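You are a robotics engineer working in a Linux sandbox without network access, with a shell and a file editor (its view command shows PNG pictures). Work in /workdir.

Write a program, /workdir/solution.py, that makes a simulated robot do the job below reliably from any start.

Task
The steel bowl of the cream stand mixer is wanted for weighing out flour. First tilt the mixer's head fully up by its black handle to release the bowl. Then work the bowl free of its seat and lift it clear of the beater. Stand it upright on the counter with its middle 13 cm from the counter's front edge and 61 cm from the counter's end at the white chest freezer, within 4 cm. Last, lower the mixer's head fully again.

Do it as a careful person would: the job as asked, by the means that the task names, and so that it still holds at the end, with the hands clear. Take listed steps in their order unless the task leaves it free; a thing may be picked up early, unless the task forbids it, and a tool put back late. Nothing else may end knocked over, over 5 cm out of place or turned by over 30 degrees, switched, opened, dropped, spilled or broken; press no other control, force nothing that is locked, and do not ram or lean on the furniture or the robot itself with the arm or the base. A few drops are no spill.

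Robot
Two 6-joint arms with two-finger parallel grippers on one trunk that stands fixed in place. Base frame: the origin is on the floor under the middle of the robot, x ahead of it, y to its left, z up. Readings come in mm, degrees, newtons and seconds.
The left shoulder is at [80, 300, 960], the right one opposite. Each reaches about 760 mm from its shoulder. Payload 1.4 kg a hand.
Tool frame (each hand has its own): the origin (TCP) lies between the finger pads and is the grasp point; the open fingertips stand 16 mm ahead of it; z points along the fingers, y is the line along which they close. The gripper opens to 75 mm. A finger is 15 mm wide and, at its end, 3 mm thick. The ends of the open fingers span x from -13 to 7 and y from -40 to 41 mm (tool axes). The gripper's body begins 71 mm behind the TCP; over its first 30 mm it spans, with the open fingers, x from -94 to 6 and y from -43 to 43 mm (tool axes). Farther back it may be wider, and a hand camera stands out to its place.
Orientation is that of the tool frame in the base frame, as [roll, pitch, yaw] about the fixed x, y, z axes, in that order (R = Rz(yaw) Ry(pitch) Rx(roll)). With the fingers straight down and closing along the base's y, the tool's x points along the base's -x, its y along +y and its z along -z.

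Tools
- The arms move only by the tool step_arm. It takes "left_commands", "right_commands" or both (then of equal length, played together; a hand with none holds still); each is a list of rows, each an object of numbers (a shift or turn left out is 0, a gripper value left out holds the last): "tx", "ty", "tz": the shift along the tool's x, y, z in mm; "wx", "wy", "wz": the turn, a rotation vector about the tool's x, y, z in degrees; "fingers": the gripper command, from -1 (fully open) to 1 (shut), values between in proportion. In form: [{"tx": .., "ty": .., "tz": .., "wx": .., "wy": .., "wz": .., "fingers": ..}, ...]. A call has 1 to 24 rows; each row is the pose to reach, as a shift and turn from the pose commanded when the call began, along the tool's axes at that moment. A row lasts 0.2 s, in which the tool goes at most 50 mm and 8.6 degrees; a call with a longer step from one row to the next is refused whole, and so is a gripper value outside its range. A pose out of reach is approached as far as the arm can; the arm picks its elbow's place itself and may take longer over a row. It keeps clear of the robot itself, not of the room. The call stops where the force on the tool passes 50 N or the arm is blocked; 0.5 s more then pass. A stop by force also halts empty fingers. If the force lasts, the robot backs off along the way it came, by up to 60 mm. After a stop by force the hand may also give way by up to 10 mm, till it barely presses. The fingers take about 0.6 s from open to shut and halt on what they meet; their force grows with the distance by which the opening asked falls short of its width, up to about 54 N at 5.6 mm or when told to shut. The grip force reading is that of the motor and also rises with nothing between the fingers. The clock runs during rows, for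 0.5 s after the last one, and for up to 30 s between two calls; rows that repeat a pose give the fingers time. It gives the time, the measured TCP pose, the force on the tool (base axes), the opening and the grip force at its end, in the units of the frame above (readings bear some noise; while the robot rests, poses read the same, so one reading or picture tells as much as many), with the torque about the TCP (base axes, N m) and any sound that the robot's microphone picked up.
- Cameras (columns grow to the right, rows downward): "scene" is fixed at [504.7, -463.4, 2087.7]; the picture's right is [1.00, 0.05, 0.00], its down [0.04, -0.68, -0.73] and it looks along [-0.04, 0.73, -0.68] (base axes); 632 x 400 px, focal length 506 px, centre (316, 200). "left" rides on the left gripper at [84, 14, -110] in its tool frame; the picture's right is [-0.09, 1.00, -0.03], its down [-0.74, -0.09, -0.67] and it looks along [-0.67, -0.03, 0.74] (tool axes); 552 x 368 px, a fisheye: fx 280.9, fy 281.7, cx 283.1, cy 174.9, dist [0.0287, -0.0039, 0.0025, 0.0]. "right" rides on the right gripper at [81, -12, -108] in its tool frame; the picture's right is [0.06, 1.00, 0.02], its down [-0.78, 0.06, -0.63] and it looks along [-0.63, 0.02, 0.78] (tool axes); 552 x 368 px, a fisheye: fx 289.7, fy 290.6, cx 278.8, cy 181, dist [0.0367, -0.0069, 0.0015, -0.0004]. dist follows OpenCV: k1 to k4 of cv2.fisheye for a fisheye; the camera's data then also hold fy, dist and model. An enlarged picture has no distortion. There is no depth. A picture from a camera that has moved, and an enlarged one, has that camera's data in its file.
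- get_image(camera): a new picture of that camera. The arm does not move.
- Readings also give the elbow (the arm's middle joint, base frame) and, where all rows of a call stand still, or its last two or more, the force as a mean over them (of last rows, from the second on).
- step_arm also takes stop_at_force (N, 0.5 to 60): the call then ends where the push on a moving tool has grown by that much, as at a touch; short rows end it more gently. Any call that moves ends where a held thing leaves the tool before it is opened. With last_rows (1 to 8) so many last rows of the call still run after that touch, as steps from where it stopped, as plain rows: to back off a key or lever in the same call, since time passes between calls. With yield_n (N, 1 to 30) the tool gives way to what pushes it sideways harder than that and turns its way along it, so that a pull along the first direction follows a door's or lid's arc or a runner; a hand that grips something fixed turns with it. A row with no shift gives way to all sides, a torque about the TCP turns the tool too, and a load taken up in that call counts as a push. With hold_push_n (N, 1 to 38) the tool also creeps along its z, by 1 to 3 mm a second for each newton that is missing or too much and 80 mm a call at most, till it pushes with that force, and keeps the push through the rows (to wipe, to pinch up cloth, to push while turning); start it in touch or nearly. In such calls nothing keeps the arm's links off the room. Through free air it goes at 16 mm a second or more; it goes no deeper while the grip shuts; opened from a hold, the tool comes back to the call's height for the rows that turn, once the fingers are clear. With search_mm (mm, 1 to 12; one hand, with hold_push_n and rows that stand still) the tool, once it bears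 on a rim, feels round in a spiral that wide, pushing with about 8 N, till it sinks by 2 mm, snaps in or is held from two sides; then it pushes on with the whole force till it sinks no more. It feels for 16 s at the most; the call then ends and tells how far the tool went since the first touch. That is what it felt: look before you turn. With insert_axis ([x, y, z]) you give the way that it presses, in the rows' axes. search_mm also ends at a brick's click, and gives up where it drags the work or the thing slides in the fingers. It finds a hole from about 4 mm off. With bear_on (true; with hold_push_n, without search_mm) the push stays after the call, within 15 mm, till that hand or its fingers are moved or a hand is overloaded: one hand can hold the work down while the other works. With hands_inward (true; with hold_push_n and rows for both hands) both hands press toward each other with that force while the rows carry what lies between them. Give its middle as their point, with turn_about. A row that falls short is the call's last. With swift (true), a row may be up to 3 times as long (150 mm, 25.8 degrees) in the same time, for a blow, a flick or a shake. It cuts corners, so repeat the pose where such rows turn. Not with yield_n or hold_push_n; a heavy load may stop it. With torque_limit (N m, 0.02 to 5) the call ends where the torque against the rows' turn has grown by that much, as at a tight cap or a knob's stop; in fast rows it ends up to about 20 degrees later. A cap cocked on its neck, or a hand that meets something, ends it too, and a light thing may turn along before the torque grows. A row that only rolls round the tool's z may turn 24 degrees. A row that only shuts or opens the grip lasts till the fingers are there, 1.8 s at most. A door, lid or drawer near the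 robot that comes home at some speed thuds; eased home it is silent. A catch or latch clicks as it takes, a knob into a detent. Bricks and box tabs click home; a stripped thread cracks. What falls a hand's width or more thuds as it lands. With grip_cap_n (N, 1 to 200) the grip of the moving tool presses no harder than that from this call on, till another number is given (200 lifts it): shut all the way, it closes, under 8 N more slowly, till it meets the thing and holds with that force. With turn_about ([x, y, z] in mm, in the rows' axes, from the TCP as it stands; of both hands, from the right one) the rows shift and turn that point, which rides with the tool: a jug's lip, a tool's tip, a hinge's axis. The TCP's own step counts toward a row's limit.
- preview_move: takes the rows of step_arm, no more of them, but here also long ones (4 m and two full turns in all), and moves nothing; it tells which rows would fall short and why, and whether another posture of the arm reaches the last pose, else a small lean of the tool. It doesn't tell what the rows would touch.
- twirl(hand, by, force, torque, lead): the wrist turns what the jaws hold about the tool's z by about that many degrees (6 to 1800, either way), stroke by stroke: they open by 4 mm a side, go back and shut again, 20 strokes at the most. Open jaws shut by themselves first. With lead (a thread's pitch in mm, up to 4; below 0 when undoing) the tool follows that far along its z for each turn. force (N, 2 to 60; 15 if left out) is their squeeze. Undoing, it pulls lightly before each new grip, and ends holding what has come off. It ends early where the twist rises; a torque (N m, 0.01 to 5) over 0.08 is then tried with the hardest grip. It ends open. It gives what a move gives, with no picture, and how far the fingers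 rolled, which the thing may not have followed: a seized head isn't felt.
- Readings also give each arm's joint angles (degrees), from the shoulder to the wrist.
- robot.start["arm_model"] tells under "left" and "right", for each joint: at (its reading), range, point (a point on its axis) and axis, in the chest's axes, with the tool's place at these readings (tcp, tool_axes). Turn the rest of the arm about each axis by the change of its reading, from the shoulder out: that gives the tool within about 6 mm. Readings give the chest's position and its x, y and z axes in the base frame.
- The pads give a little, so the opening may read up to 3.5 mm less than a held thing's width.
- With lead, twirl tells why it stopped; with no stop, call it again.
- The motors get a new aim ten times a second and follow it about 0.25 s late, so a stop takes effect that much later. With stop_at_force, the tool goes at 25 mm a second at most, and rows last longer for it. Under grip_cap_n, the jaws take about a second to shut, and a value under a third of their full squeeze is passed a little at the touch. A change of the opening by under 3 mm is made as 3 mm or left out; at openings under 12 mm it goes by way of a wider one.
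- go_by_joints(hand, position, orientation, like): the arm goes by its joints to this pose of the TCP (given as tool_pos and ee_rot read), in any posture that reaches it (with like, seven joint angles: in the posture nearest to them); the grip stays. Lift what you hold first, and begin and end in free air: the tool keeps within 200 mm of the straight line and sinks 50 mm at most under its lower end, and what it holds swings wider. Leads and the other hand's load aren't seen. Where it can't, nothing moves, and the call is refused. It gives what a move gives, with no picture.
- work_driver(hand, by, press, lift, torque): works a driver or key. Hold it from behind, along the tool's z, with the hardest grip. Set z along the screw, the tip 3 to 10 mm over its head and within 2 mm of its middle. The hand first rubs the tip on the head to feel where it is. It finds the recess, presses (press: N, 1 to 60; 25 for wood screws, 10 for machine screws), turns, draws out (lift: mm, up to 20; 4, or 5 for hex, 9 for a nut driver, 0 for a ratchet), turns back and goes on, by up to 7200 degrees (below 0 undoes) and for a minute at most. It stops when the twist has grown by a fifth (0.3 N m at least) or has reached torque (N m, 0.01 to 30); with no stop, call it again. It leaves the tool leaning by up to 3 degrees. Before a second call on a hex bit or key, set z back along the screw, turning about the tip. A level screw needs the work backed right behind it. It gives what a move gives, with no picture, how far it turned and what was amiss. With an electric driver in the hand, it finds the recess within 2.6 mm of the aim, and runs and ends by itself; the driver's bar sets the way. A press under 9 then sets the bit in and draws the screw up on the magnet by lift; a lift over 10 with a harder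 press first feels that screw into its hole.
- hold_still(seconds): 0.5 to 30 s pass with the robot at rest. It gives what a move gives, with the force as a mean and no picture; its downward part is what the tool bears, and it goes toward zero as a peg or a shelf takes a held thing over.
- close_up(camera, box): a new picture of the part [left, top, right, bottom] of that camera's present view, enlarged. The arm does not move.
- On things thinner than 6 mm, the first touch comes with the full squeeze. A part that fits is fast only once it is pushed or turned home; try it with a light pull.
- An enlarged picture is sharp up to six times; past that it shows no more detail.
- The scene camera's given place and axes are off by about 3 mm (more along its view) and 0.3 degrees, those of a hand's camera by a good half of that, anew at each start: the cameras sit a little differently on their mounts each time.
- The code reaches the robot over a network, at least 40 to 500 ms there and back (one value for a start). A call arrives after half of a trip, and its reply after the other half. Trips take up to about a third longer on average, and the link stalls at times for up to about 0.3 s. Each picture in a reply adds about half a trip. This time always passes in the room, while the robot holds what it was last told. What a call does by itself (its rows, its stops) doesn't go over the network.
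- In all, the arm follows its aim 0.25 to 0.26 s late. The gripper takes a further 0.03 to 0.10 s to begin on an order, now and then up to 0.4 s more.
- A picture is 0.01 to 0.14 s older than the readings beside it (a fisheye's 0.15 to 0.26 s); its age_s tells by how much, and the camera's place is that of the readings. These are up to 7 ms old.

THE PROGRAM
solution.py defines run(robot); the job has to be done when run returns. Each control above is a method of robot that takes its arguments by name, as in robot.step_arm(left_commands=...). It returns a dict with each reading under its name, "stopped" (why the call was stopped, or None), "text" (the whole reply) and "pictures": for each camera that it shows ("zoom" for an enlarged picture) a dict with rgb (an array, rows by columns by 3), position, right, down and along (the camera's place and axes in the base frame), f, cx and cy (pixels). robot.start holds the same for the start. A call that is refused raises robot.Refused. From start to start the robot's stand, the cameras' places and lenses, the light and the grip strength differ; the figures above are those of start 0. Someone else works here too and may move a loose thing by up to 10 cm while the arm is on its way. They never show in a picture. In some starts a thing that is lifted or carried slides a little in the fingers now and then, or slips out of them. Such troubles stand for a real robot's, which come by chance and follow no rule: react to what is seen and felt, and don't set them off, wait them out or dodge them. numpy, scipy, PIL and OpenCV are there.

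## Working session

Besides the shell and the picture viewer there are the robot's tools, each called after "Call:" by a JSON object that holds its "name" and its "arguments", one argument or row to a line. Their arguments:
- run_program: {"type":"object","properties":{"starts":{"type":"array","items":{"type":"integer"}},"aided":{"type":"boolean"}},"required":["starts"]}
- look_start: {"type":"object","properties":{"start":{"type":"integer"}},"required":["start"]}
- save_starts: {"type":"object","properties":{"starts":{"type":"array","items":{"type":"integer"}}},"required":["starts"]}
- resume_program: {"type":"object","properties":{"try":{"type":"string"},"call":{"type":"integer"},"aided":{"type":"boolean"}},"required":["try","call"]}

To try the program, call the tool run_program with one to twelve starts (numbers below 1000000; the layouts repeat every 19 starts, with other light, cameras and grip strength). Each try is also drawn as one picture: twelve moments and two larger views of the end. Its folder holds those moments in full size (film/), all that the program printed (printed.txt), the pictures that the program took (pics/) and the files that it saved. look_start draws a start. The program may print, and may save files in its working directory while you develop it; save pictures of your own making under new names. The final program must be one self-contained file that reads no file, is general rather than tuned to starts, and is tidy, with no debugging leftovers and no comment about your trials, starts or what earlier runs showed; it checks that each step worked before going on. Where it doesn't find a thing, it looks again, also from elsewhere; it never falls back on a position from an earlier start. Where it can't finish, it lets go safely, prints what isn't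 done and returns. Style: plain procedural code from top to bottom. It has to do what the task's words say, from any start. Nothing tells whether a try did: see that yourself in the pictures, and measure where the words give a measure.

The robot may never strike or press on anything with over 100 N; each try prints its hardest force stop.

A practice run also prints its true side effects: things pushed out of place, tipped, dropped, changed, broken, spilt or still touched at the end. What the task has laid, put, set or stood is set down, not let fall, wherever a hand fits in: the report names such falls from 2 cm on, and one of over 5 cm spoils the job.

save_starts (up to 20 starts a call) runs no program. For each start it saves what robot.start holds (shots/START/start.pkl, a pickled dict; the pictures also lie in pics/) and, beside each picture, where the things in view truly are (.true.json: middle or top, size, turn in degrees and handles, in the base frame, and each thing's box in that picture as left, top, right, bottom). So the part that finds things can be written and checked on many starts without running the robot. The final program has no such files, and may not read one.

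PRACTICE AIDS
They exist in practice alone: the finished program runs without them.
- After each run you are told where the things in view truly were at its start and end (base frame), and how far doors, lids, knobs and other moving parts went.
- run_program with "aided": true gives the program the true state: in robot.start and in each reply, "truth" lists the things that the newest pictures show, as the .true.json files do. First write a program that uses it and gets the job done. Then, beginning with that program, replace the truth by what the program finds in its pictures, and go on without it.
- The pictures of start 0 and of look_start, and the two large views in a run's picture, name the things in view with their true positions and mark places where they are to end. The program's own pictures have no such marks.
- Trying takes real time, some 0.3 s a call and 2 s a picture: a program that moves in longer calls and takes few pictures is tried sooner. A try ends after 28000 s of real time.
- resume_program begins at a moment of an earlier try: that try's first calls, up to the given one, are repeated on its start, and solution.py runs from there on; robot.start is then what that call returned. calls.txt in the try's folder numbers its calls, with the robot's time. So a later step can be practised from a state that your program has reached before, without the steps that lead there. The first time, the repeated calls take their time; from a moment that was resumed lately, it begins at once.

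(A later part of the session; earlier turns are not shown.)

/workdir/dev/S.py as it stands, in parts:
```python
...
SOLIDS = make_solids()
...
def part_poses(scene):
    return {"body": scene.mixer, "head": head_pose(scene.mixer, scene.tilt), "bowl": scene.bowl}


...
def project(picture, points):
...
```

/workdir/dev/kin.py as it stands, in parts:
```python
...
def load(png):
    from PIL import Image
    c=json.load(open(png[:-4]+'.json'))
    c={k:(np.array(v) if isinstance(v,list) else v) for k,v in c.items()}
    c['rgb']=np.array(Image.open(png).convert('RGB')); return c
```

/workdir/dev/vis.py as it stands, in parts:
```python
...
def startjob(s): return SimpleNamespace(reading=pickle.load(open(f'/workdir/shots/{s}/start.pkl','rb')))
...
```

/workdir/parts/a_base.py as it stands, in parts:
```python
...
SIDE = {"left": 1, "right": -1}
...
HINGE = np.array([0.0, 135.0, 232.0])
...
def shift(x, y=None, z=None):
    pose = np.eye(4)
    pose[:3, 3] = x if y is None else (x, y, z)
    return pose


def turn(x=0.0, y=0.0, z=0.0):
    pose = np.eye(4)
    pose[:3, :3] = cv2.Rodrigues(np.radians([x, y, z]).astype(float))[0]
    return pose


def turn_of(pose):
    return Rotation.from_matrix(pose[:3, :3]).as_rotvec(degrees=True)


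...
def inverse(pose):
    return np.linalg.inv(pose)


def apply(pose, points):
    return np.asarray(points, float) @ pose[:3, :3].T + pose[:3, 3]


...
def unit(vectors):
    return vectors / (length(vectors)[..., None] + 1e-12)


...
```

```bash
cd /workdir && cat parts/c_find.py parts/d_counter.py parts/x_common.py parts/x_explore.py parts/x_bowl.py dev/vis.py dev/t9.py dev/t10.py
```

```text
# ---------------------------------------------------------------- finding the mixer

MIXER_MARKS = ["head", "hub", "foot", "column", "handle"]
BOWL_MARKS = ["rim", "belly"]


def doubts(place=0.0, height=0.0, lean=0.0, heading=0.0, tilt=0.0, bowl=0.0, bowl_height=0.0, bowl_lean=0.0):
    """How far each of the numbers in varied() may be off; those left at 0 are held."""
    return np.array([place, place, height, lean, lean, heading, tilt, bowl, bowl, bowl_height, bowl_lean, bowl_lean, 0.0])


def scene_around(mixer, tilt=0.0, bowl=None):
    bowl = mixer @ shift(SEAT) if bowl is None else bowl
    return SimpleNamespace(mixer=mixer, tilt=tilt, bowl=bowl, pivot=apply(mixer, (0, 0, 200)))


def mixer_guesses(picture, count=12):
    """Try the mixer's outline at all places and headings within reach; keep the best."""
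    maps, grey = edge_distances(picture), picture["smooth"].mean(2)
    light = np.clip(grey / np.percentile(grey, 60), 0.3, 1)
    grid = np.array(list(itertools.product(np.arange(-90, 91, 12), np.arange(-90, 91, 12), [0])))
    cream = list(itertools.product((-35, 0, 35), (-90, -60, -30, 0, 30), [335]))
    guesses = []
    for x, y in itertools.product(range(190, 900, 190), range(-950, 951, 190)):
        for heading in np.degrees(np.arctan2(y, x)) - 90 + np.arange(-66, 67, 6):
            mixer = shift(x, y, WORKTOP_HEIGHT) @ turn(z=heading)
            if not sample(picture["free"], project(picture, apply(mixer, (0, 0, 290)) + grid)).any():
                break
            scene = scene_around(mixer)
            marks = outline(scene, picture["position"], 20.0)
            marks = chosen(marks, np.isin(marks.name, MIXER_MARKS))
            pixels = project(picture, placed(scene, marks.part, marks.point) + grid[:, None])
            inside = placed(scene, marks.part, marks.point - 5 * marks.outward)[marks.shade == DARK]
            cost = (mismatch(picture, maps, pixels, in_picture(picture, scene, marks)[1], marks.shade, 6)
                    + sample(light - 1, project(picture, inside + grid[:, None])).mean(1)
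                    - sample(light, project(picture, apply(mixer, cream) + grid[:, None])).mean(1))
            guesses.append((cost.min(), shift(grid[cost.argmin()]) @ mixer))
    return [mixer for _, mixer in sorted(guesses, key=lambda guess: guess[0])[:count]]


def match_quality(fit):
    return fit.share["head"] + fit.share["foot"] + fit.share["handle"]


def spot_mixer(picture, doubt):
    fits = []
    for mixer in mixer_guesses(picture):
        scene = scene_around(mixer)
        fits.append(refine([picture], scene, doubt, MIXER_MARKS, np.zeros(13), (6, 4, 3, 2, 2)))
    return max(fits, key=match_quality)


# ---------------------------------------------------------------- the counter's edges

def colours_at(picture, points):
    """Brightness and hue of the picture at the points, and whether it shows them."""
    pixels = project(picture, points)
    light = np.log(sample(picture["smooth"], pixels) + 3)
    hue = np.stack([light[..., 0] - light[..., 1], (light[..., 1] - light[..., 2]) / 2], -1)
    return light[..., 1], hue, sample(picture["free"], pixels) > 0.99


def counter_map(picture, mixer, frame, xs, ys):
    """Over a grid in the frame's plane: how much it is like the top round the mixer, and how white."""
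    light, hue, shown = colours_at(picture, apply(mixer, np.vstack([ring(r, 0) for r in (190, 215, 240)])))
    shown &= hue.sum(1) >= np.percentile(hue.sum(1), 50)
    if shown.sum() < 5:
        return np.zeros((3, len(ys), len(xs)))
    top_light, top_hue = np.median(light[shown]), np.median(hue[shown], axis=0)
    light, hue, shown = colours_at(picture, apply(frame, np.stack([*np.meshgrid(xs, ys), np.zeros((len(ys), len(xs)))], -1)))
    wood = np.clip(2 - length(hue - top_hue) / 0.075, 0, 1) * (light > top_light - 1.2)
    white = (hue.sum(-1) < top_hue.sum() - 0.25) & (light > top_light - 0.1)
    return np.array([wood, 1 - wood, white]) * shown


def find_edge(picture, mixer, headings, nearest, xs, white_beyond):
    """The straight border of the top on the -y side of the mixer's frame, turned by one of the headings.

    Gives the length seen, and a frame on the edge whose y points onto the top.
    """
    ys, best = np.arange(-nearest, -800, -2.0), (0, None)
    for heading in headings:
        frame = mixer @ turn(z=heading)
        wood, other, white = counter_map(picture, mixer, frame, xs, ys)
        border = sum(np.roll(wood, k, 0) * np.roll(other, -k, 0) for k in (1, 2, 4, 8)) / 4
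        if white_beyond:
            border *= np.max([np.roll(white, -k, 0) for k in (10, 20, 30, 40)], 0)
        seen = border[8:-40].sum(1) * (xs[1] - xs[0])
        if seen.max() > best[0]:
            best = (seen.max(), frame @ shift(0, ys[8 + seen.argmax()], 0))
    seen, edge = best
    if edge is not None:
        eye = apply(inverse(edge), picture["position"])
        edge = edge @ shift(0, TOP_THICKNESS * max(-eye[1], 0) / eye[2], 0)
    return seen, edge

import pickle
LOG=[]
def truth(job):
    return {t['name']:t for t in job.reading['truth']}
def show(job,hand,tag):
    r=job.reading; t=truth(job); LOG.append((tag,hand,job.aim[hand],{k:v for k,v in r.items() if k!='pictures'})); pickle.dump(LOG,open('log.pkl','wb'))
    print(tag,'t',r['clock'],'err',offset_between(job.aim[hand],tool_pose(job,hand)).round(1).tolist(),'F',r.get(hand+'_mean force',r[hand+'_ft_force']),'w',r[hand+'_grip_width'],r[hand+'_finger_force'],
      'head',t.get('stand mixer head',{}).get('now'),'bowl',[t.get('mixer bowl',{}).get(k) for k in('centre','tilt','yaw')],r['stopped'] or '',[l for l in r['text'].split('\n') if not l.startswith(('left','right','chest','clock'))])
def zoom(robot,Q,rr):
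    c=robot.start['pictures']['scene']
    P=np.array(Q)-c['position']
    z=P@c['along']; u=c['cx']+c['f']*(P@c['right'])/z; v=c['cy']+c['f']*(P@c['down'])/z
    r=c['f']*rr/z
    return robot.close_up(camera='scene',box=[max(0,u-r),max(0,v-r),min(632,u+r),min(400,v+r)])

def bar_grip(job, tilt, pitch, slant, roll):
    pose = job.mixer @ turn(x=-pitch) @ turn(z=slant) @ turn(x=-90) @ turn(z=roll)
    pose[:3, 3] = apply(head_pose(job.mixer, tilt), BAR)
    return pose

def rim_grip(bowl, azimuth, pitch, way, depth=22):
    return bowl @ turn(z=azimuth) @ shift(BOWL_RADIUS - 1, 0, BOWL_HEIGHT - depth) @ turn(z=90 * way) @ turn(y=90 + pitch)


def true_bowl(job):
    b=truth(job)['mixer bowl']; return shift(b['centre'])@turn(z=b['yaw'])@shift(-18.5,0,-75)
def setup(robot):
    job=SimpleNamespace(robot=robot,reading=robot.hold_still(seconds=0.5),tilt=0.,bowl=None)
    job.aim={h:tool_pose(job,h) for h in SIDE}
    t=truth(job); h=t['stand mixer head']; a=np.array(h['handles'][0]); b=np.array(h['pivot'])
    yaw=np.degrees(np.arctan2(*(b-a)[1::-1]))-90
    job.mixer=shift(b)@turn(z=yaw)@shift(-HINGE); job.bowl=true_bowl(job); job.tilt=h['now']
    robot.start['pictures']=robot.get_image(camera='scene')['pictures']
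    return job
import pickle
def truth(job):
    return {t['name']:t for t in job.reading['truth']}
def show(job,hand,tag):
    r=job.reading; t=truth(job)
    print(tag,'t',r['clock'],'err',offset_between(job.aim[hand],tool_pose(job,hand)).round(1).tolist(),'F',r.get(hand+'_mean force',r[hand+'_ft_force']),'w',r[hand+'_grip_width'],r[hand+'_finger_force'],
      'head',t.get('stand mixer head',{}).get('now'),'bowl',[t.get('mixer bowl',{}).get(k) for k in('centre','tilt','yaw')],r['stopped'] or '',[l for l in r['text'].split('\n') if not l.startswith(('left','right','chest','clock'))])
def zoom(robot,Q,rr):
    c=robot.start['pictures']['scene']
    P=np.array(Q)-c['position']
    z=P@c['along']; u=c['cx']+c['f']*(P@c['right'])/z; v=c['cy']+c['f']*(P@c['down'])/z
    r=c['f']*rr/z
    return robot.close_up(camera='scene',box=[max(0,u-r),max(0,v-r),min(632,u+r),min(400,v+r)])

def bar_grip(job, tilt, pitch, slant, roll):
    pose = job.mixer @ turn(x=-pitch) @ turn(z=slant) @ turn(x=-90) @ turn(z=roll)
    pose[:3, 3] = apply(head_pose(job.mixer, tilt), BAR)
    return pose

def rim_grip(bowl, azimuth, pitch, way, depth=22):
    return bowl @ turn(z=azimuth) @ shift(BOWL_RADIUS - 1, 0, BOWL_HEIGHT - depth) @ turn(z=90 * way) @ turn(y=90 + pitch)

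def run(robot):
    job=SimpleNamespace(robot=robot,reading=robot.start,tilt=0.,bowl=None)
    job.aim={h:tool_pose(job,h) for h in SIDE}
    t=truth(job); h=t['stand mixer head']; a=np.array(h['handles'][0]); b=np.array(h['pivot'])
    yaw=np.degrees(np.arctan2(*(b-a)[1::-1]))-90
    job.mixer=shift(b)@turn(z=yaw)@shift(-HINGE); job.bowl=job.mixer@shift(SEAT)
    hand='left'; slant=-15; roll=0
    go_straight(job,hand,shift(0,0,120)@tool_pose(job,hand),30,10)
    g=lambda tilt: bar_grip(job,tilt,5-22*tilt/50,slant,roll)
    travel(job,hand,g(0)@shift(0,0,-70),50); show(job,hand,'pre')
    robot.get_image(camera=hand); zoom(robot,g(0)[:3,3],120)
    go_straight(job,hand,g(0),8); show(job,hand,'at')
    robot.get_image(camera=hand); zoom(robot,g(0)[:3,3],100)
    set_fingers(job,hand,0); show(job,hand,'shut')
    robot.get_image(camera=hand)
    off=offset_between(g(0),job.aim[hand])
    for a,b in((0,5),(5,10),(10,20),(20,30),(30,40),(40,46),(46,50),(50,53),(53,56)):
        ok=follow(job,hand,[nudged(g(x),off) for x in list(np.arange(a+1,b+.1,1))+[b,b]]); show(job,hand,f'tilt{b}')
        if not ok: break
    robot.get_image(camera=hand); zoom(robot,g(50)[:3,3],100)
    follow(job,hand,line(job.aim[hand],tool_pose(job,hand),5)); show(job,hand,'relax')
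    set_fingers(job,hand,28); show(job,hand,'open')
    robot.get_image(camera=hand); zoom(robot,g(50)[:3,3],100)
    go_straight(job,hand,tool_pose(job,hand)@shift(0,0,-70),8); show(job,hand,'back')
    robot.get_image(camera=hand); zoom(robot,g(0)[:3,3]+[80,0,0],300)
    job.reading=robot.hold_still(seconds=5); show(job,hand,'wait')
def rim_grip(bowl, azimuth, pitch, way):
    s,c=np.sin(np.radians(pitch)),np.cos(np.radians(pitch))
    depth=min(24,71*s-6*c-5)
    return bowl @ turn(z=azimuth) @ shift(BOWL_RADIUS - 2, 0, BOWL_HEIGHT - depth) @ turn(z=90 * way) @ shift(10,0,0)@ turn(y=90 + pitch)
def run(robot):
    job=setup(robot); hand='left'
    g=rim_grip(job.bowl,-50,PITCH,1)
    travel(job,hand,shift(0,0,20)@g@shift(0,0,-75),45); show(job,hand,'pre')
    robot.get_image(camera=hand)
    go_straight(job,hand,shift(0,0,20)@g@shift(0,0,-20),8)
    go_straight(job,hand,g,5); show(job,hand,'at')
    zoom(robot,g[:3,3],130)
    set_fingers(job,hand,0); show(job,hand,'shut')
    robot.get_image(camera=hand)
    for k in range(10):
        a=job.aim[hand]
        follow(job,hand,[shift(0,0,z)@a for z in(3,6,8,8,8)]); show(job,hand,f'up{8*k+8}')
        if true_bowl(job)[2,3]>job.bowl[2,3]+30: break
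    robot.get_image(camera=hand); zoom(robot,g[:3,3]-[0,0,40],170)
import sys,glob,pickle,importlib.util,os
sys.path.insert(0,'/workdir/dev')
import kin
src=''.join(open(p).read() for p in sorted(glob.glob('/workdir/parts/[a-w]_*.py')))
open('/workdir/dev/S.py','w').write(src)
import S
from S import *
np.set_printoptions(precision=1,suppress=True,linewidth=170)
ALL=['head','hub','foot','column','handle','vents','rim','belly']
def draw(pic,scene,names=ALL,gamma=0.7):
    im=(255*(pic['rgb'][:,:,::-1]/255.)**gamma).astype(np.uint8).copy()
    im[pic['free']==0]=im[pic['free']==0]*0.7+np.array([60,0,0])
    m=outline(scene,pic['position']); m=chosen(m,np.isin(m.name,names)); px,n=in_picture(pic,scene,m)
    for p,nn,sh in zip(px,n,m.shade):
        if np.abs(p).max()<3000:
            cv2.line(im,tuple((p*16).astype(int).tolist()),tuple(((p+3*nn)*16).astype(int).tolist()),(0,255,0) if sh else (0,0,255),1,cv2.LINE_AA,4)
    return im
def sheet(ims,cols,path='/workdir/dev/t.png',scale=1):
    w=max(i.shape[1] for i in ims); h=max(i.shape[0] for i in ims)
    W=np.zeros((h*((len(ims)+cols-1)//cols),w*cols,3),np.uint8)
    for k,i in enumerate(ims): W[(k//cols)*h:(k//cols)*h+i.shape[0],(k%cols)*w:(k%cols)*w+i.shape[1]]=i
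    if scale!=1: W=cv2.resize(W,None,fx=scale,fy=scale,interpolation=cv2.INTER_AREA)
    cv2.imwrite(path,W)
def startjob(s): return SimpleNamespace(reading=pickle.load(open(f'/workdir/shots/{s}/start.pkl','rb')))
def cam_pose(c):
    T=np.eye(4); T[:3,:3]=Rotation.from_matrix(np.stack([c['right'],c['down'],c['along']],1)).as_matrix(); T[:3,3]=c['position']; return T
def handjob(s,hand,pic,opening):
    job=startjob(s); T=cam_pose(pic)@inverse(cam_pose(job.reading['pictures'][hand]))@tool_pose(job,hand)
    job.reading[hand+'_tool_pos']=T[:3,3]; job.reading[hand+'_ee_rot']=Rotation.from_matrix(T[:3,:3]).as_euler('xyz',degrees=True)
    job.reading[hand+'_grip_width']=opening; job.reading[hand+'_joint angles']=np.insert(joints_for(hand,T)[0],2,0)
    return job
from vis import *
fits=pickle.load(open('fits.pkl','rb')); rows=[]
for s,f in fits.items():
    job=startjob(s); pic=prepare(job,job.reading['pictures']['scene'],'scene')
    f=refine([pic],scene_around(f.mixer),doubts(10,5,.1,3),MIXER_MARKS,np.zeros(13),(4,3,2,2,2))
    n,e=find_edge(pic,f.mixer,np.arange(-12,12.1,.4),170,np.arange(-300,700,8.),False); L=inverse(f.mixer)@e; h=turn_of(L)[2]; ey=apply(inverse(e),pic['position'])
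    n2,e2=find_edge(pic,f.mixer,[h-90],125,np.arange(-200,300,4.),True)
    r=[s,n,h,L[1,3],-100*ey[1]/ey[2],n2,0,0]
    if e2 is not None: L2=inverse(f.mixer)@e2; ey=apply(inverse(e2),pic['position']); r[6:]=L2[0,3],-100*ey[1]/ey[2]
    rows.append(r)
rows=np.array(rows)
print('front (start seen heading y tan):',' | '.join(f'{r[0]:.0f} {r[1]:.0f} {r[2]:.1f} {r[3]:.0f} {r[4]:.0f}' for r in rows[np.argsort(rows[:,4])]))
print('end (start seen x tan):',' | '.join(f'{r[0]:.0f} {r[5]:.0f} {r[6]:.0f} {r[7]:.0f}' for r in rows[np.argsort(rows[:,7])]))
from vis import *
fits=pickle.load(open('fits.pkl','rb')); ims=[]
for s in eval(sys.argv[1]):
    f=fits[s]; job=startjob(s); pic=prepare(job,job.reading['pictures']['scene'],'scene')
    xs=np.arange(-650,600,3.); ys=np.arange(350,-500,-3.)
    m=counter_map(pic,f.mixer,f.mixer,xs,ys)
    ims+=[cv2.resize(draw(pic,f,['foot']),(417,264),interpolation=cv2.INTER_AREA),(np.stack([m[2],m[1]*.3,m[0]],-1)*255).astype(np.uint8)]
sheet(ims,4)
```

View /workdir/start0/pics/000_scene.png

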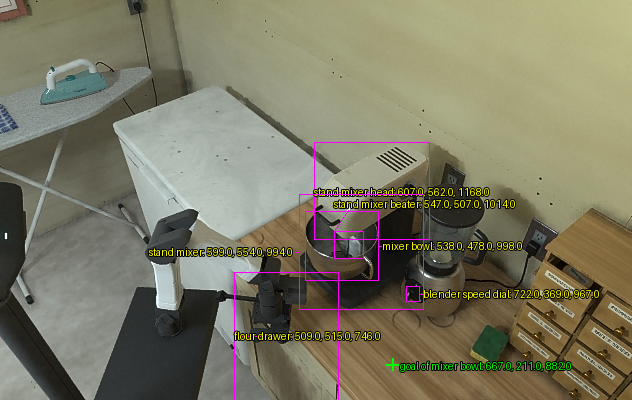

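```bash
cd /workdir && cat dev/kin.py dev/reach.py dev/t3.py; cat runs/004_start1/printed.txt | cut -c1-230; cat runs/005_start1/printed.txt | cut -c1-230; ls shots/1 shots/1/pics; cat shots/1/pics/*scene.true.json | head -c 3000
```

```text
import numpy as np, pickle, json
from scipy.spatial.transform import Rotation as Rot
def fk(model,q,chest=np.array([0,0,960.])):
    R=np.eye(3); t=np.zeros(3); pts=[]
    for a,p,ax,qq in zip(model['at'],model['point'],model['axis'],q):
        p=np.array(p); pts.append(R@p+t+chest)
        r=Rot.from_rotvec(np.array(ax)*np.radians(qq-a)).as_matrix()
        t=t+R@(p-r@p); R=R@r
    return R@np.array(model['tcp'])+t+chest, R@np.array(model['tool_axes']).T, np.array(pts)
if __name__=='__main__':
    np.set_printoptions(precision=2,suppress=True)
    for s in (0,6):
        d=pickle.load(open(f'shots/{s}/start.pkl','rb'))
        for h in('left','right'):
            m=d['arm_model'][h]
            print(Rot.from_euler('xyz',d[h+'_ee_rot'],degrees=True).as_matrix().round(4).tolist(), m['tool_axes'])
            p,R,pts=fk(m,[0,0,0,90,0,90,0]); print(s,h,p,R.tolist().__repr__()[:0],R.round(3).tolist(),pts.round(1).tolist())
R0=np.array([[0,0,1.],[0,1,0],[-1,0,0]])
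LO=np.array([-148,-88,2,-88,2,-118.]); HI=np.array([173,118,175,88,178,118.])
def ik(hand,p,R):
    s=1 if hand=='left' else -1
    p=np.asarray(p,float); W=p-R@np.array([44,0,166.3])
    d=W-np.array([60,300*s,960.])
    a1=np.arctan2(d[...,1],d[...,0]); r=np.hypot(d[...,0],d[...,1])-20
    e1=np.stack([np.cos(a1),np.sin(a1),0*a1],-1); e2=np.stack([-np.sin(a1),np.cos(a1),0*a1],-1)
    z=R[...,:,2]
    a5=np.arcsin(np.clip((z*e2).sum(-1),-1,1)); phi=np.arctan2(-z[...,2],(z*e1).sum(-1))
    up=e1*np.sin(phi)[...,None]+np.array([0,0,1.])*np.cos(phi)[...,None]
    a6=np.arctan2((R[...,:,1]*up).sum(-1),-(R[...,:,0]*up).sum(-1))
    x=r-74*np.cos(phi); h=d[...,2]+74*np.sin(phi); D=np.hypot(x,h); L1=264; L2=np.hypot(245,60)
    Dc=np.clip(D,20,L1+L2-1e-6)
    el=np.arctan2(h,x)+np.arccos((L1**2+Dc**2-L2**2)/(2*L1*Dc))
    fo=el-np.arccos((Dc**2-L1**2-L2**2)/(2*L1*L2))
    q2=np.pi/2-el; q3=el-fo+np.arctan2(60,245); q4=phi-q2-q3+np.pi/2
    q=np.degrees(np.stack([-s*a1,q2,q3,q4,np.pi/2+s*a5,-s*a6],-1))
    marg=np.minimum(np.minimum(q-LO,HI-q).min(-1),(L1+L2-D))
    return q,marg
def rx(a): return Rot.from_euler('x',a,degrees=True).as_matrix()
def ry(a): return Rot.from_euler('y',a,degrees=True).as_matrix()
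def rz(a): return Rot.from_euler('z',a,degrees=True).as_matrix()
def layout(s):
    if s%19==13: return np.array([414,730,884.]),-45.
    th={t['name']:t for t in json.load(open(f'/workdir/shots/{s%19}/pics/000_scene.true.json'))['things']}
    h=th['stand mixer head']; a=np.array(h['handles'][0]); b=np.array(h['pivot'])
    yaw=np.degrees(np.arctan2(*(b-a)[1::-1]))-90
    o=((a-rz(yaw)@[0,-166,288])+(b-rz(yaw)@[0,135,232]))/2
    return o,yaw
def proj(c,P):
    d=np.asarray(P,float)-c['position']; x=d@c['right']; y=d@c['down']; z=d@c['along']
    if c.get('model')=='fisheye':
        r=np.hypot(x,y)+1e-9; t=np.arctan2(r,z); k=c['dist']; td=t*(1+k[0]*t**2+k[1]*t**4+k[2]*t**6+k[3]*t**8)
        return np.stack([c['cx']+c['f']*td*x/r,c['cy']+c['fy']*td*y/r],-1)
    return np.stack([c['cx']+c['f']*x/z,c['cy']+c.get('fy',c['f'])*y/z],-1)
def pose(r,h): return np.array(r[h+'_tool_pos']),Rot.from_euler('xyz',r[h+'_ee_rot'],degrees=True).as_matrix()
def load(png):
    from PIL import Image
    c=json.load(open(png[:-4]+'.json'))
    c={k:(np.array(v) if isinstance(v,list) else v) for k,v in c.items()}
    c['rgb']=np.array(Image.open(png).convert('RGB')); return c
from kin import *
d=pickle.load(open('/workdir/shots/0/start.pkl','rb'))
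for h in('left','right'):
    q=[20,10,0,100,30,60,70]; p,R,_=fk(d['arm_model'][h],q); print(ik(h,p,R))
for s in range(19):
    o,yaw=layout(s); M=rz(yaw)
    for hand in('left','right'):
      for roll in (1,-1):
        B=np.array([[roll,0,0],[0,0,-roll],[0,1,0]],float).T
        out=[]
        for psi in(-30,-15,0,15,30):
            rr=[]
            for th in(0,50):
                p=o+M@(np.array([0,135,232])+rx(-th)@[0,-301,56])
                pit=np.arange(-40,91,5)
                R=np.array([M@rx(-a)@rz(psi)@B for a in pit])
                q,m=ik(hand,p,R); ok=pit[m>6]
                rr.append(f'{ok.min()}..{ok.max()}' if len(ok) else '-')
            if '-' not in rr: out.append(f'{psi}:'+'/'.join(rr))
        if out: print(s,o.round(),round(yaw),hand[0],roll,' '.join(out))
import sys; sys.path.insert(0,'/workdir')
from solution import *
import kin
for s in (0,1,2,3,4,8,10,14,15,17):
    o,yaw=kin.layout(s); job=SimpleNamespace(mixer=shift(o)@turn(z=yaw)); bowl=job.mixer@shift(SEAT); goal=job.mixer@shift(295,-179,0)
    for hand in SIDE:
      for way in (1,-1):
        res=[]
        for pitch in range(80,9,-5):
            for az in range(-180,180,10):
                if abs(az)<25: continue
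                g=rim_grip(bowl,az,pitch,way)
                q,m=joints_for(hand,[g,g@shift(0,0,-75),shift(0,0,40)@g])
                if m.min()<8 or clearance(job,hand,q[:2],40,50,None).min()<20 or clearance(job,hand,q[2:],3,50,None).min()<20: continue
                ds=[]
                for d in range(-90,91,15):
                    g2=rim_grip(goal,az+d,pitch,way); q,m=joints_for(hand,[g2,g2@shift(0,0,-90),shift(0,0,60)@g2])
                    if m.min()>8 and clearance(job,hand,q,50,50,None).min()>15: ds.append(d)
                if ds: res.append((pitch,az,min(ds),max(ds)))
            if len(res)>=2: break
        if res: print(s,hand,way,res[:4])
pre t 16.3 err [-0.2, 1.5, 2.3, 0.5, 0.1, 0.3] F [0.3, 0.8, 1.9] w 50.0 0.1 head -0.0 bowl [[514.0, 154.0, 995.0], 0, -93.0]  []
at t 21.1 err [0.6, 0.7, -4.0, 0.3, 0.3, -0.0] F [-3.2, 0.2, -3.6] w 50.0 0.0 head -0.0 bowl [[514.0, 154.0, 995.0], 0, -93.0]  []
shut t 23.2 err [0.4, -0.3, -1.5, -0.2, -0.1, -0.1] F [0.49, 0.39, 0.07] w 10.8 52.2 head 0.0 bowl [[514.0, 154.0, 995.0], 0, -93.0]  []
tilt5 t 25.5 err [-4.6, -0.2, -26.9, -0.3, 5.2, -0.4] F [-10.51, 2.83, -6.31] w 10.8 52.1 head 0.0 bowl [[514.0, 154.0, 995.0], 0, -93.0]  []
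tilt10 t 27.6 err [-11.6, -0.8, -49.1, -0.2, 10.8, -1.1] F [-19.34, 5.86, -9.84] w 10.8 51.9 head 0.6 bowl [[514.0, 154.0, 995.0], 0, -93.0]  []
tilt20 t 30.6 err [-11.1, -0.5, -29.4, -0.1, 8.0, -1.2] F [-17.87, 5.2, -5.84] w 10.8 52.3 head 14.4 bowl [[514.0, 154.0, 995.0], 0, -93.0]  []
tilt30 t 33.7 err [-8.6, -0.4, -18.3, 0.5, 4.9, -1.1] F [-13.02, 4.17, -5.15] w 10.8 52.0 head 26.6 bowl [[514.0, 154.0, 995.0], 0, -93.0]  []
tilt40 t 36.7 err [-6.3, 0.0, -13.7, 0.9, 3.8, -1.0] F [-10.86, 2.92, -5.01] w 10.8 52.1 head 37.6 bowl [[514.0, 154.0, 995.0], 0, -93.0]  []
tilt46 t 39.0 err [-4.5, -0.1, -10.8, 1.0, 3.4, -0.8] F [-11.86, 3.24, -6.95] w 10.8 52.2 head 44.5 bowl [[514.0, 154.0, 995.0], 0, -93.0]  []
tilt50 t 40.9 err [-2.9, -0.2, -8.5, 1.1, 2.3, -0.5] F [-5.66, 2.1, -3.27] w 10.8 51.9 head 49.2 bowl [[514.0, 154.0, 995.0], 0, -93.0]  []
tilt53 t 42.5 err [-6.4, 0.0, -12.5, 1.3, 4.7, -0.7] F [-22.25, 3.25, -13.39] w 10.8 52.2 head 50.0 bowl [[515.0, 154.0, 998.0], 1, -93.0]  []
tilt56 t 44.2 err [-5.9, -0.1, -14.6, 1.2, 6.2, -0.9] F [-20.26, 3.15, -10.51] w 10.8 51.7 head 50.0 bowl [[519.0, 154.0, 1006.0], 2, -93.0]  []
relax t 46.1 err [-6.5, -0.1, -1.8, 0.3, 1.9, -0.5] F [-4.4, 2.5, 1.5] w 10.8 52.1 head 50.0 bowl [[517.0, 154.0, 1003.0], 2, -93.0]  []
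open t 48.1 err [-18.9, -1.2, 0.0, 0.5, 4.2, -1.8] F [-11.89, 2.49, -4.6] w 28.1 1.2 head 50.0 bowl [[514.0, 154.0, 995.0], 0, -93.0]  []
back t 52.3 err [5.0, -1.0, -6.2, 0.1, 0.2, 0.2] F [5.2, -1.9, 4.2] w 27.9 0.0 head 50.0 bowl [[514.0, 154.0, 995.0], 0, -93.0]  []
wait t 58.5 err [5.2, -1.1, -6.4, 0.1, 0.2, 0.2] F [2.12, -0.69, 0.45] w 27.9 0.0 head 50.0 bowl [[514.0, 154.0, 995.0], 0, -93.0]  []
pre t 71.4 err [-5.5, 0.8, 10.0, -0.5, -0.5, -0.3] F [-0.4, 1.0, 1.5] w 44.8 0.0 head 50.0 bowl [[514.0, 154.0, 995.0], 0, -93.0]  []
at t 76.0 err [-4.9, 1.1, 11.8, -0.2, -0.7, -0.6] F [0.1, 0.4, 2.2] w 44.8 0.1 head 50.0 bowl [[514.0, 154.0, 995.0], 0, -93.0]  []
shut t 78.0 err [-5.2, 0.8, 10.3, -0.3, -0.3, -0.0] F [0.22, 0.51, 1.25] w 7.2 51.9 head 50.0 bowl [[514.0, 152.0, 995.0], 1, -94.0]  []
up8 t 79.9 err [-6.7, 1.4, 2.7, -0.1, 0.3, -0.1] F [-4.65, 0.9, -4.16] w 7.0 52.1 head 50.0 bowl [[512.0, 152.0, 995.0], 1, -94.0]  []
up16 t 81.6 err [-8.4, 2.1, -3.3, 0.2, 1.5, -0.1] F [-4.47, 0.9, -4.91] w 7.0 51.6 head 50.0 bowl [[509.0, 153.0, 996.0], 1, -95.0]  []
up24 t 83.2 err [-12.6, 3.1, -8.9, 0.7, 3.1, -0.1] F [-5.1, 1.31, -6.59] w 7.0 51.9 head 50.0 bowl [[504.0, 155.0, 996.0], 3, -95.0]  []
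up32 t 84.9 err [-15.7, 4.1, -14.9, 1.0, 4.4, 0.0] F [-5.29, 1.38, -7.75] w 7.0 52.2 head 50.0 bowl [[500.0, 156.0, 997.0], 4, -95.0]  []
up40 t 86.6 err [-19.3, 5.3, -20.5, 1.3, 6.0, 0.2] F [-5.01, 1.13, -8.3] w 7.0 52.1 head 50.0 bowl [[494.0, 158.0, 998.0], 6, -94.0]  []
up48 t 88.2 err [-22.3, 6.1, -25.8, 1.7, 7.5, 0.4] F [-6.36, 1.1, -9.55] w 7.0 52.1 head 50.0 bowl [[489.0, 159.0, 999.0], 7, -94.0]  []
up56 t 89.9 err [-24.6, 6.4, -29.7, 1.8, 8.8, 0.6] F [-6.28, 1.88, -10.85] w 7.0 51.3 head 50.0 bowl [[485.0, 160.0, 1001.0], 9, -94.0]  []
up64 t 91.5 err [-23.4, 5.9, -29.0, 1.8, 8.7, 0.7] F [-5.74, 1.71, -10.23] w 7.0 52.3 head 50.0 bowl [[486.0, 159.0, 1010.0], 9, -94.0]  []
up72 t 93.2 err [-22.8, 6.0, -29.0, 1.7, 8.8, 0.6] F [-4.6, 1.21, -9.28] w 7.0 51.7 head 50.0 bowl [[487.0, 159.0, 1018.0], 9, -94.0]  []
up80 t 94.9 err [-22.2, 5.9, -28.6, 1.7, 8.8, 0.6] F [-5.77, 1.54, -10.34] w 7.0 51.4 head 50.0 bowl [[487.0, 159.0, 1025.0], 9, -94.0]  []
shots/1:
pics
start.pkl

shots/1/pics:
000_left.json
000_left.png
000_left.true.json
000_right.json
000_right.png
000_right.true.json
000_scene.json
000_scene.png
000_scene.true.json
{"time_s": 0.0, "things": [{"name": "stand mixer head", "centre": [641.0, 176.0, 1165.0], "handles": [[464.0, 174.0, 1167.0]], "moves": "turns", "axis": [-0.01, 1.0, 0.0], "pivot": [765.0, 176.0, 1111.0], "now": -0.0, "shut_open": [0.0, 50.0], "box": [319, 138, 405, 189]}, {"name": "mixer bowl", "centre": [514.0, 154.0, 995.0], "size": [237.0, 200.0, 150.0], "yaw": -93.0, "tilt": 0, "foot_top_z": [920.0, 1070.0], "handles": [[509.0, 42.0, 1020.0]], "box": [310, 178, 359, 225]}, {"name": "first twine drawer", "centre": [536.0, -310.0, 719.0], "handles": [[302.0, -312.0, 744.0]], "moves": "slides", "axis": [-1.0, -0.01, 0.0], "now": 0.0, "shut_open":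 [0.0, 407.0], "box": [314, 299, 369, 400]}, {"name": "sponge", "centre": [604.0, -309.0, 896.0], "corners": [[552.0, -293.0, 883.0], [570.0, -351.0, 897.0], [655.0, -324.0, 909.0], [637.0, -267.0, 883.0]], "top_z": 911.0, "box": [401, 286, 434, 318]}, {"name": "flour drawer", "centre": [537.0, 206.0, 743.0], "handles": [[298.0, 204.0, 766.0]], "moves": "slides", "axis": [-1.0, -0.01, 0.0], "now": 0.0, "shut_open": [0.0, 407.0], "box": [276, 216, 314, 302]}, {"name": "stand mixer beater", "centre": [560.0, 175.0, 1011.0], "moves": "turns", "axis": [0.0, 0.0, 1.0], "pivot": [560.0, 175.0, 1067.0], "now": 0.0, "shut_open": [0.0, 180.0], "box": [337, 188, 350, 204]}, {"name": "second twine drawer", "centre": [536.0, -310.0, 537.0], "handles": [[302.0, -312.0, 562.0]], "moves": "slides", "axis": [-1.0, -0.01, 0.0], "now": 0.0, "shut_open": [0.0, 407.0], "box": [314, 311, 356, 400]}, {"name": "stand mixer", "centre": [630.0, 175.0, 991.0], "size": [254.0, 350.0, 224.0], "yaw": -90.0, "tilt": 0, "foot_top_z": [879.0, 1103.0], "box": [313, 177, 396, 242]}]}
```

```bash
cd /workdir
python - <<'EOF'
import re
p='/workdir/parts/d_counter.py'
s=open(p).read()
s=s.replace('''def colours_at(picture, points):''','''def without_mixer(picture, scene):
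    """The picture with the mixer and the bowl masked out."""
    free, poses = picture["free"].copy(), part_poses(scene)
    for body in SOLIDS:
        corners = body.corners + 14 * unit(body.corners - body.corners.mean(0))
        pixels = np.clip(project(picture, apply(poses[body.part], corners)), -1e4, 1e4)
        cv2.fillConvexPoly(free, cv2.convexHull(pixels.astype(np.int32)), 0)
    return dict(picture, free=free)


def colours_at(picture, points):''')
open(p,'w').write(s)
EOF
cd dev && sed -i 's/    n,e=find_edge(pic/    pic=without_mixer(pic,f)\n    n,e=find_edge(pic/' t9.py && time python t9.py
```

```text
front (start seen heading y tan): 50 599 2.0 -314 -24 | 35 335 3.2 -316 -19 | 58 457 -0.4 -314 -17 | 43 195 1.6 -322 -16 | 48 372 -0.4 -316 -14 | 31 514 1.2 -320 -13 | 52 489 0.4 -316 -11 | 37 586 0.0 -314 -9 | 54 341 0.0 -316 -9 | 10 355 -0.0 -318 -5 | 21 401 -0.8 -314 -4 | 56 389 0.0 -316 -2 | 55 305 -1.2 -321 1 | 29 320 -0.4 -317 2 | 24 262 0.8 -324 4 | 59 336 -0.8 -314 4 | 25 541 0.4 -320 6 | 42 299 -0.8 -320 7 | 28 270 0.4 -311 7 | 61 318 0.4 -319 7 | 7 359 -0.4 -317 9 | 40 400 -0.4 -314 10 | 4 420 -0.0 -312 11 | 38 272 1.6 -316 15 | 18 478 -0.4 -316 17 | 49 325 -0.4 -313 19 | 23 309 -0.0 -319 20 | 2 323 -0.0 -316 22 | 6 517 0.4 -320 22 | 16 251 -0.8 -314 23 | 8 304 0.8 -319 25 | 39 522 -0.0 -317 25 | 45 692 0.0 -315 26 | 15 446 -0.0 -320 27 | 36 525 0.0 -316 28 | 5 405 -0.0 -319 30 | 47 373 -0.0 -315 30 | 30 300 -0.4 -313 30 | 1 374 0.4 -317 31 | 46 255 0.8 -316 33 | 44 537 0.0 -318 34 | 57 560 -0.4 -315 36 | 20 507 -0.4 -317 36 | 11 317 -0.4 -314 37 | 0 242 0.4 -318 37 | 27 444 0.0 -318 38 | 14 347 0.0 -318 39 | 12 318 -0.0 -316 39 | 41 129 -3.2 -305 40 | 9 541 0.0 -315 41 | 22 361 -0.0 -316 42 | 26 36 11.2 -382 45 | 60 137 0.4 -317 47 | 13 332 0.0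 -321 47 | 17 257 -0.4 -320 48 | 53 561 -0.0 -320 55 | 3 286 -0.0 -315 57 | 34 398 -0.4 -311 58 | 19 504 -0.8 -311 58 | 33 201 -0.8 -313 73
end (start seen x tan): 61 99 -307 -158 | 50 46 -311 -158 | 43 27 -309 -152 | 42 100 -301 -151 | 38 125 -307 -150 | 1 80 -307 -140 | 46 21 -301 -134 | 23 136 -305 -129 | 30 121 -303 -124 | 58 34 -305 -123 | 8 8 -309 -121 | 35 86 -315 -116 | 24 14 -309 -115 | 6 136 -309 -111 | 52 113 -309 -109 | 55 150 -309 -108 | 39 131 -309 -102 | 56 174 -313 -100 | 11 251 -309 -98 | 31 54 -315 -97 | 60 252 -305 -96 | 25 107 -309 -96 | 16 222 -305 -95 | 59 162 -309 -95 | 17 224 -311 -95 | 41 198 -305 -94 | 27 113 -311 -94 | 54 149 -315 -90 | 49 240 -307 -89 | 21 160 -309 -87 | 48 122 -311 -85 | 0 288 -313 -84 | 2 194 -311 -83 | 29 188 -311 -81 | 10 169 -315 -80 | 22 444 -315 -56 | 3 457 -311 -50 | 45 378 -315 -22 | 26 84 -297 -21 | 12 212 -315 -18 | 13 346 -315 -16 | 44 173 -315 -9 | 47 140 -315 -3 | 57 188 -317 -2 | 4 0 0 0 | 7 0 0 0 | 15 0 0 0 | 19 0 0 0 | 37 0 0 0 | 14 0 0 0 | 40 0 0 0 | 20 479 -317 4 | 5 385 -317 6 | 34 174 -315 7 | 36 36 -315 10 | 33 61 -318 13 | 9 338 -312 14 | 53 275 -314 19 | 28 56 -315 43 | 18 236 -335 50
real	0m13.286s
user	0m13.244s
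sys	0m0.167s
```

```bash
cd /workdir/dev && sed -i 's/    xs=np.arange(-650/    pic=without_mixer(pic,f); xs=np.arange(-650/' t10.py && python t10.py "(4,7,14,15,19,37,40,18)"
```

```text
(no output)
```

View /workdir/dev/t.png

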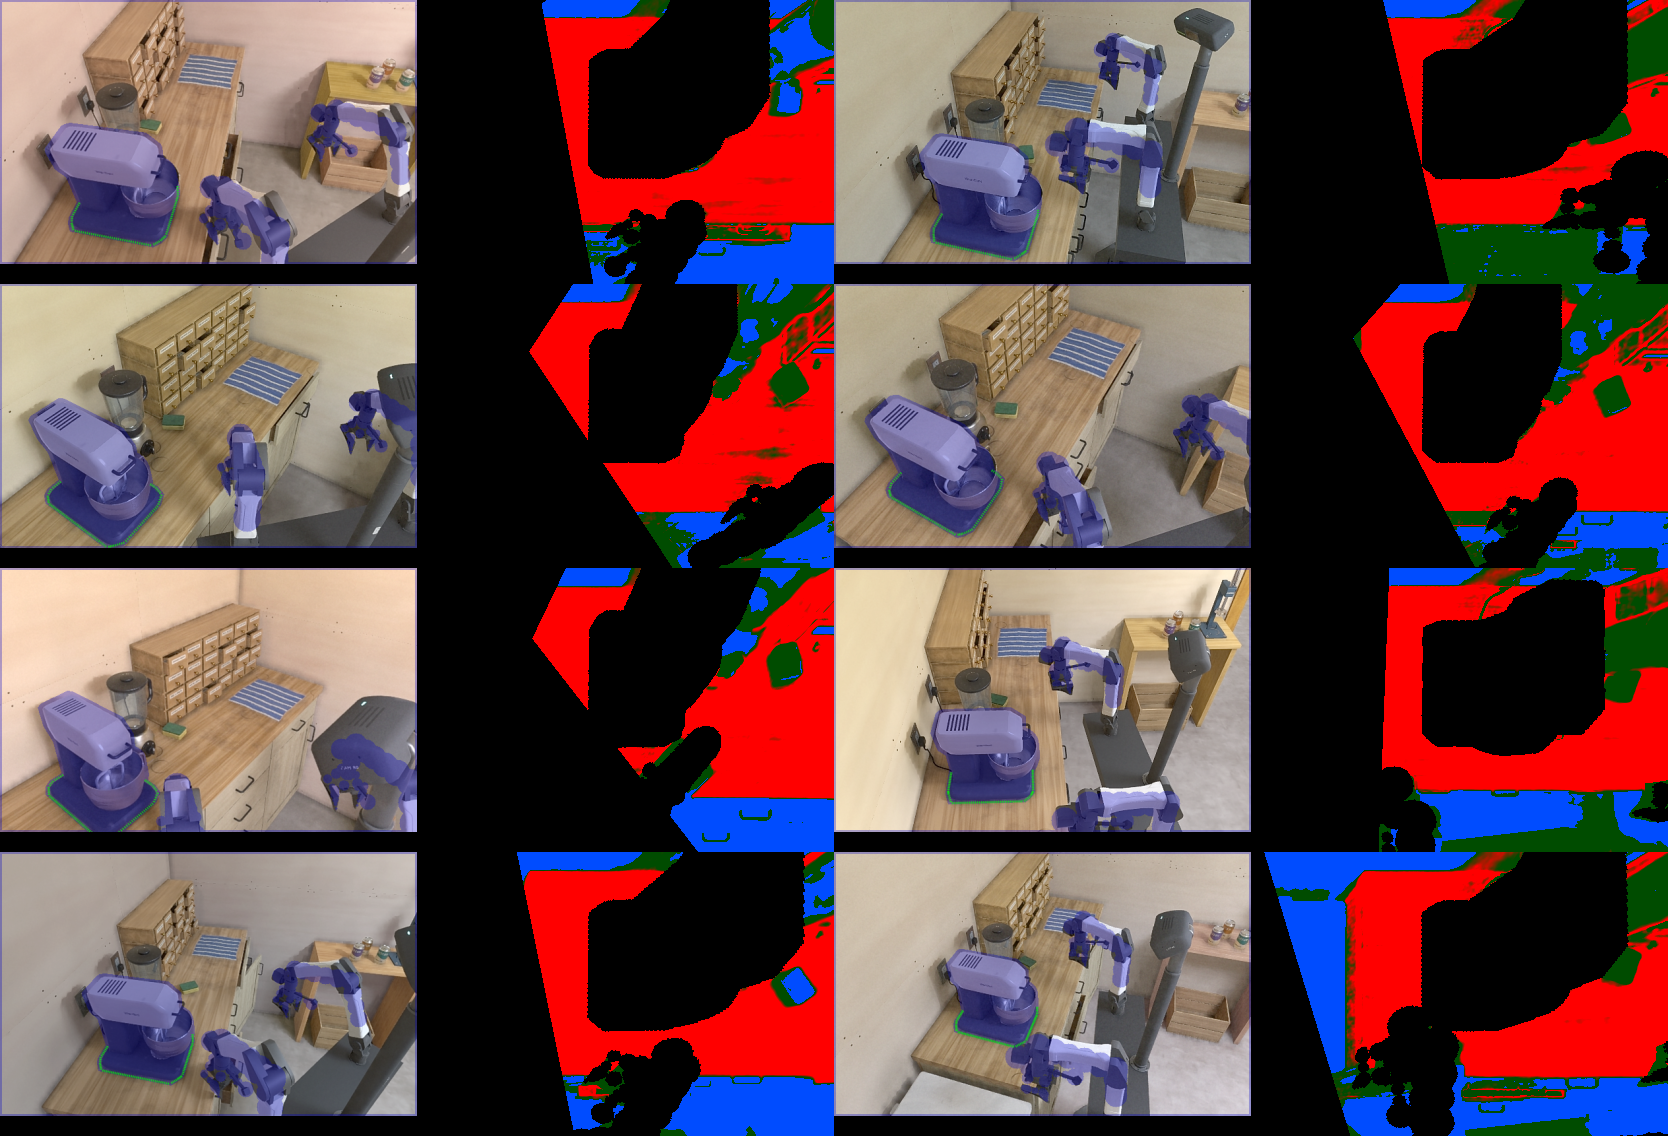

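```bash
cd /workdir/dev && cat > t11.py <<'EOF'
from vis import *
import json
R=[]
for s in range(62):
    try: th={t['name']:t for t in json.load(open(f'/workdir/shots/{s}/pics/000_scene.true.json'))['things']}
    except: continue
    if 'stand mixer head' not in th or 'mixer bowl' not in th: continue
    h=th['stand mixer head']; a=np.array(h['handles'][0]); b=np.array(h['pivot'])
    yaw=np.degrees(np.arctan2(*(b-a)[1::-1]))-90; M=shift(b)@turn(z=yaw)@shift(-HINGE)
    bo=th['mixer bowl']; B=inverse(M)@shift(bo['centre'])@turn(z=bo['yaw'])@shift(-18.5,0,-75)
    sp=apply(inverse(M),th['sponge']['centre']) if 'sponge' in th else [np.nan]*3
    di=apply(inverse(M),th['blender speed dial']['centre']) if 'blender speed dial' in th else [np.nan]*3
    R.append([h['now'],h['shut_open'][1],turn_of(B)[2],*B[:2,3],*sp[:2],*di[:2]])
    if s<19: print(s,round(yaw),'L sh',apply(inverse(M),(60,300,960))[:2].round(),'R sh',apply(inverse(M),(60,-300,960))[:2].round(),'hands',[np.round(startjob(s).reading[k+'_tool_pos']).tolist() for k in SIDE])
R=np.array(R); print(np.nanmin(R,0),np.nanmax(R,0))
EOF
python t11.py; cat ../parts/x_shots.py
```

```text
0 -48 L sh [-173. -570.] R sh [ 271. -973.] hands [[306.0, 298.0, 885.0], [397.0, -300.0, 884.0]]
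1 -90 L sh [-129. -569.] R sh [ 471. -573.] hands [[292.0, 378.0, 885.0], [292.0, -378.0, 884.0]]
2 -51 L sh [-313. -519.] R sh [ 156. -894.] hands [[300.0, 244.0, 885.0], [398.0, -299.0, 884.0]]
3 -94 L sh [-499. -646.] R sh [ 100. -606.] hands [[397.0, 297.0, 886.0], [306.0, -299.0, 884.0]]
4 -42 L sh [-235. -551.] R sh [ 166. -998.] hands [[306.0, 298.0, 884.0], [397.0, -298.0, 884.0]]
5 -91 L sh [-138. -584.] R sh [ 462. -578.] hands [[306.0, 300.0, 884.0], [296.0, -247.0, 884.0]]
6 -93 L sh [-148. -592.] R sh [ 452. -560.] hands [[309.0, 301.0, 1033.0], [235.0, -462.0, 1034.0]]
7 -91 L sh [ 153. -585.] R sh [ 753. -571.] hands [[306.0, 298.0, 1032.0], [236.0, -462.0, 1034.0]]
8 -83 L sh [-234. -567.] R sh [ 362. -639.] hands [[298.0, 246.0, 885.0], [306.0, -298.0, 884.0]]
9 -88 L sh [-222. -558.] R sh [ 378. -582.] hands [[394.0, 300.0, 892.0], [307.0, -298.0, 884.0]]
10 -132 L sh [-218. -964.] R sh [ 225. -559.] hands [[394.0, 298.0, 892.0], [307.0, -299.0, 885.0]]
11 -132 L sh [-230. -947.] R sh [ 217. -547.] hands [[396.0, 300.0, 886.0], [298.0, -246.0, 882.0]]
12 -91 L sh [-109. -558.] R sh [ 491. -546.] hands [[313.0, 300.0, 1034.0], [236.0, -463.0, 1034.0]]
14 -46 L sh [  95. -514.] R sh [ 525. -932.] hands [[296.0, 245.0, 890.0], [397.0, -299.0, 884.0]]
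15 -46 L sh [ -85. -590.] R sh [  345. -1008.] hands [[306.0, 299.0, 885.0], [397.0, -299.0, 884.0]]
16 -132 L sh [-259. -960.] R sh [ 186. -557.] hands [[396.0, 300.0, 886.0], [307.0, -301.0, 884.0]]
17 -46 L sh [-258. -527.] R sh [ 171. -947.] hands [[296.0, 247.0, 891.0], [398.0, -299.0, 884.0]]
18 -96 L sh [-351. -624.] R sh [ 246. -558.] hands [[306.0, 298.0, 1033.0], [239.0, -465.0, 1035.0]]
[  -0.    50.    -4.9   -4.1 -115.   390.7  -39.8  219.4  -33.2] [ -0.   50.    3.8  14.  -92.8 495.   38.9 220.7 -31.6]
def run(robot):
    job=setup(robot)
    for p,r in (((0,0,190),270),((0,80,310),110),((0,-120,290),100),((0,-90,100),150),((0,90,100),150)):
        zoom(robot,apply(job.mixer,p),r)
    pickle.dump((job.mixer,job.bowl),open('true.pkl','wb'))
```

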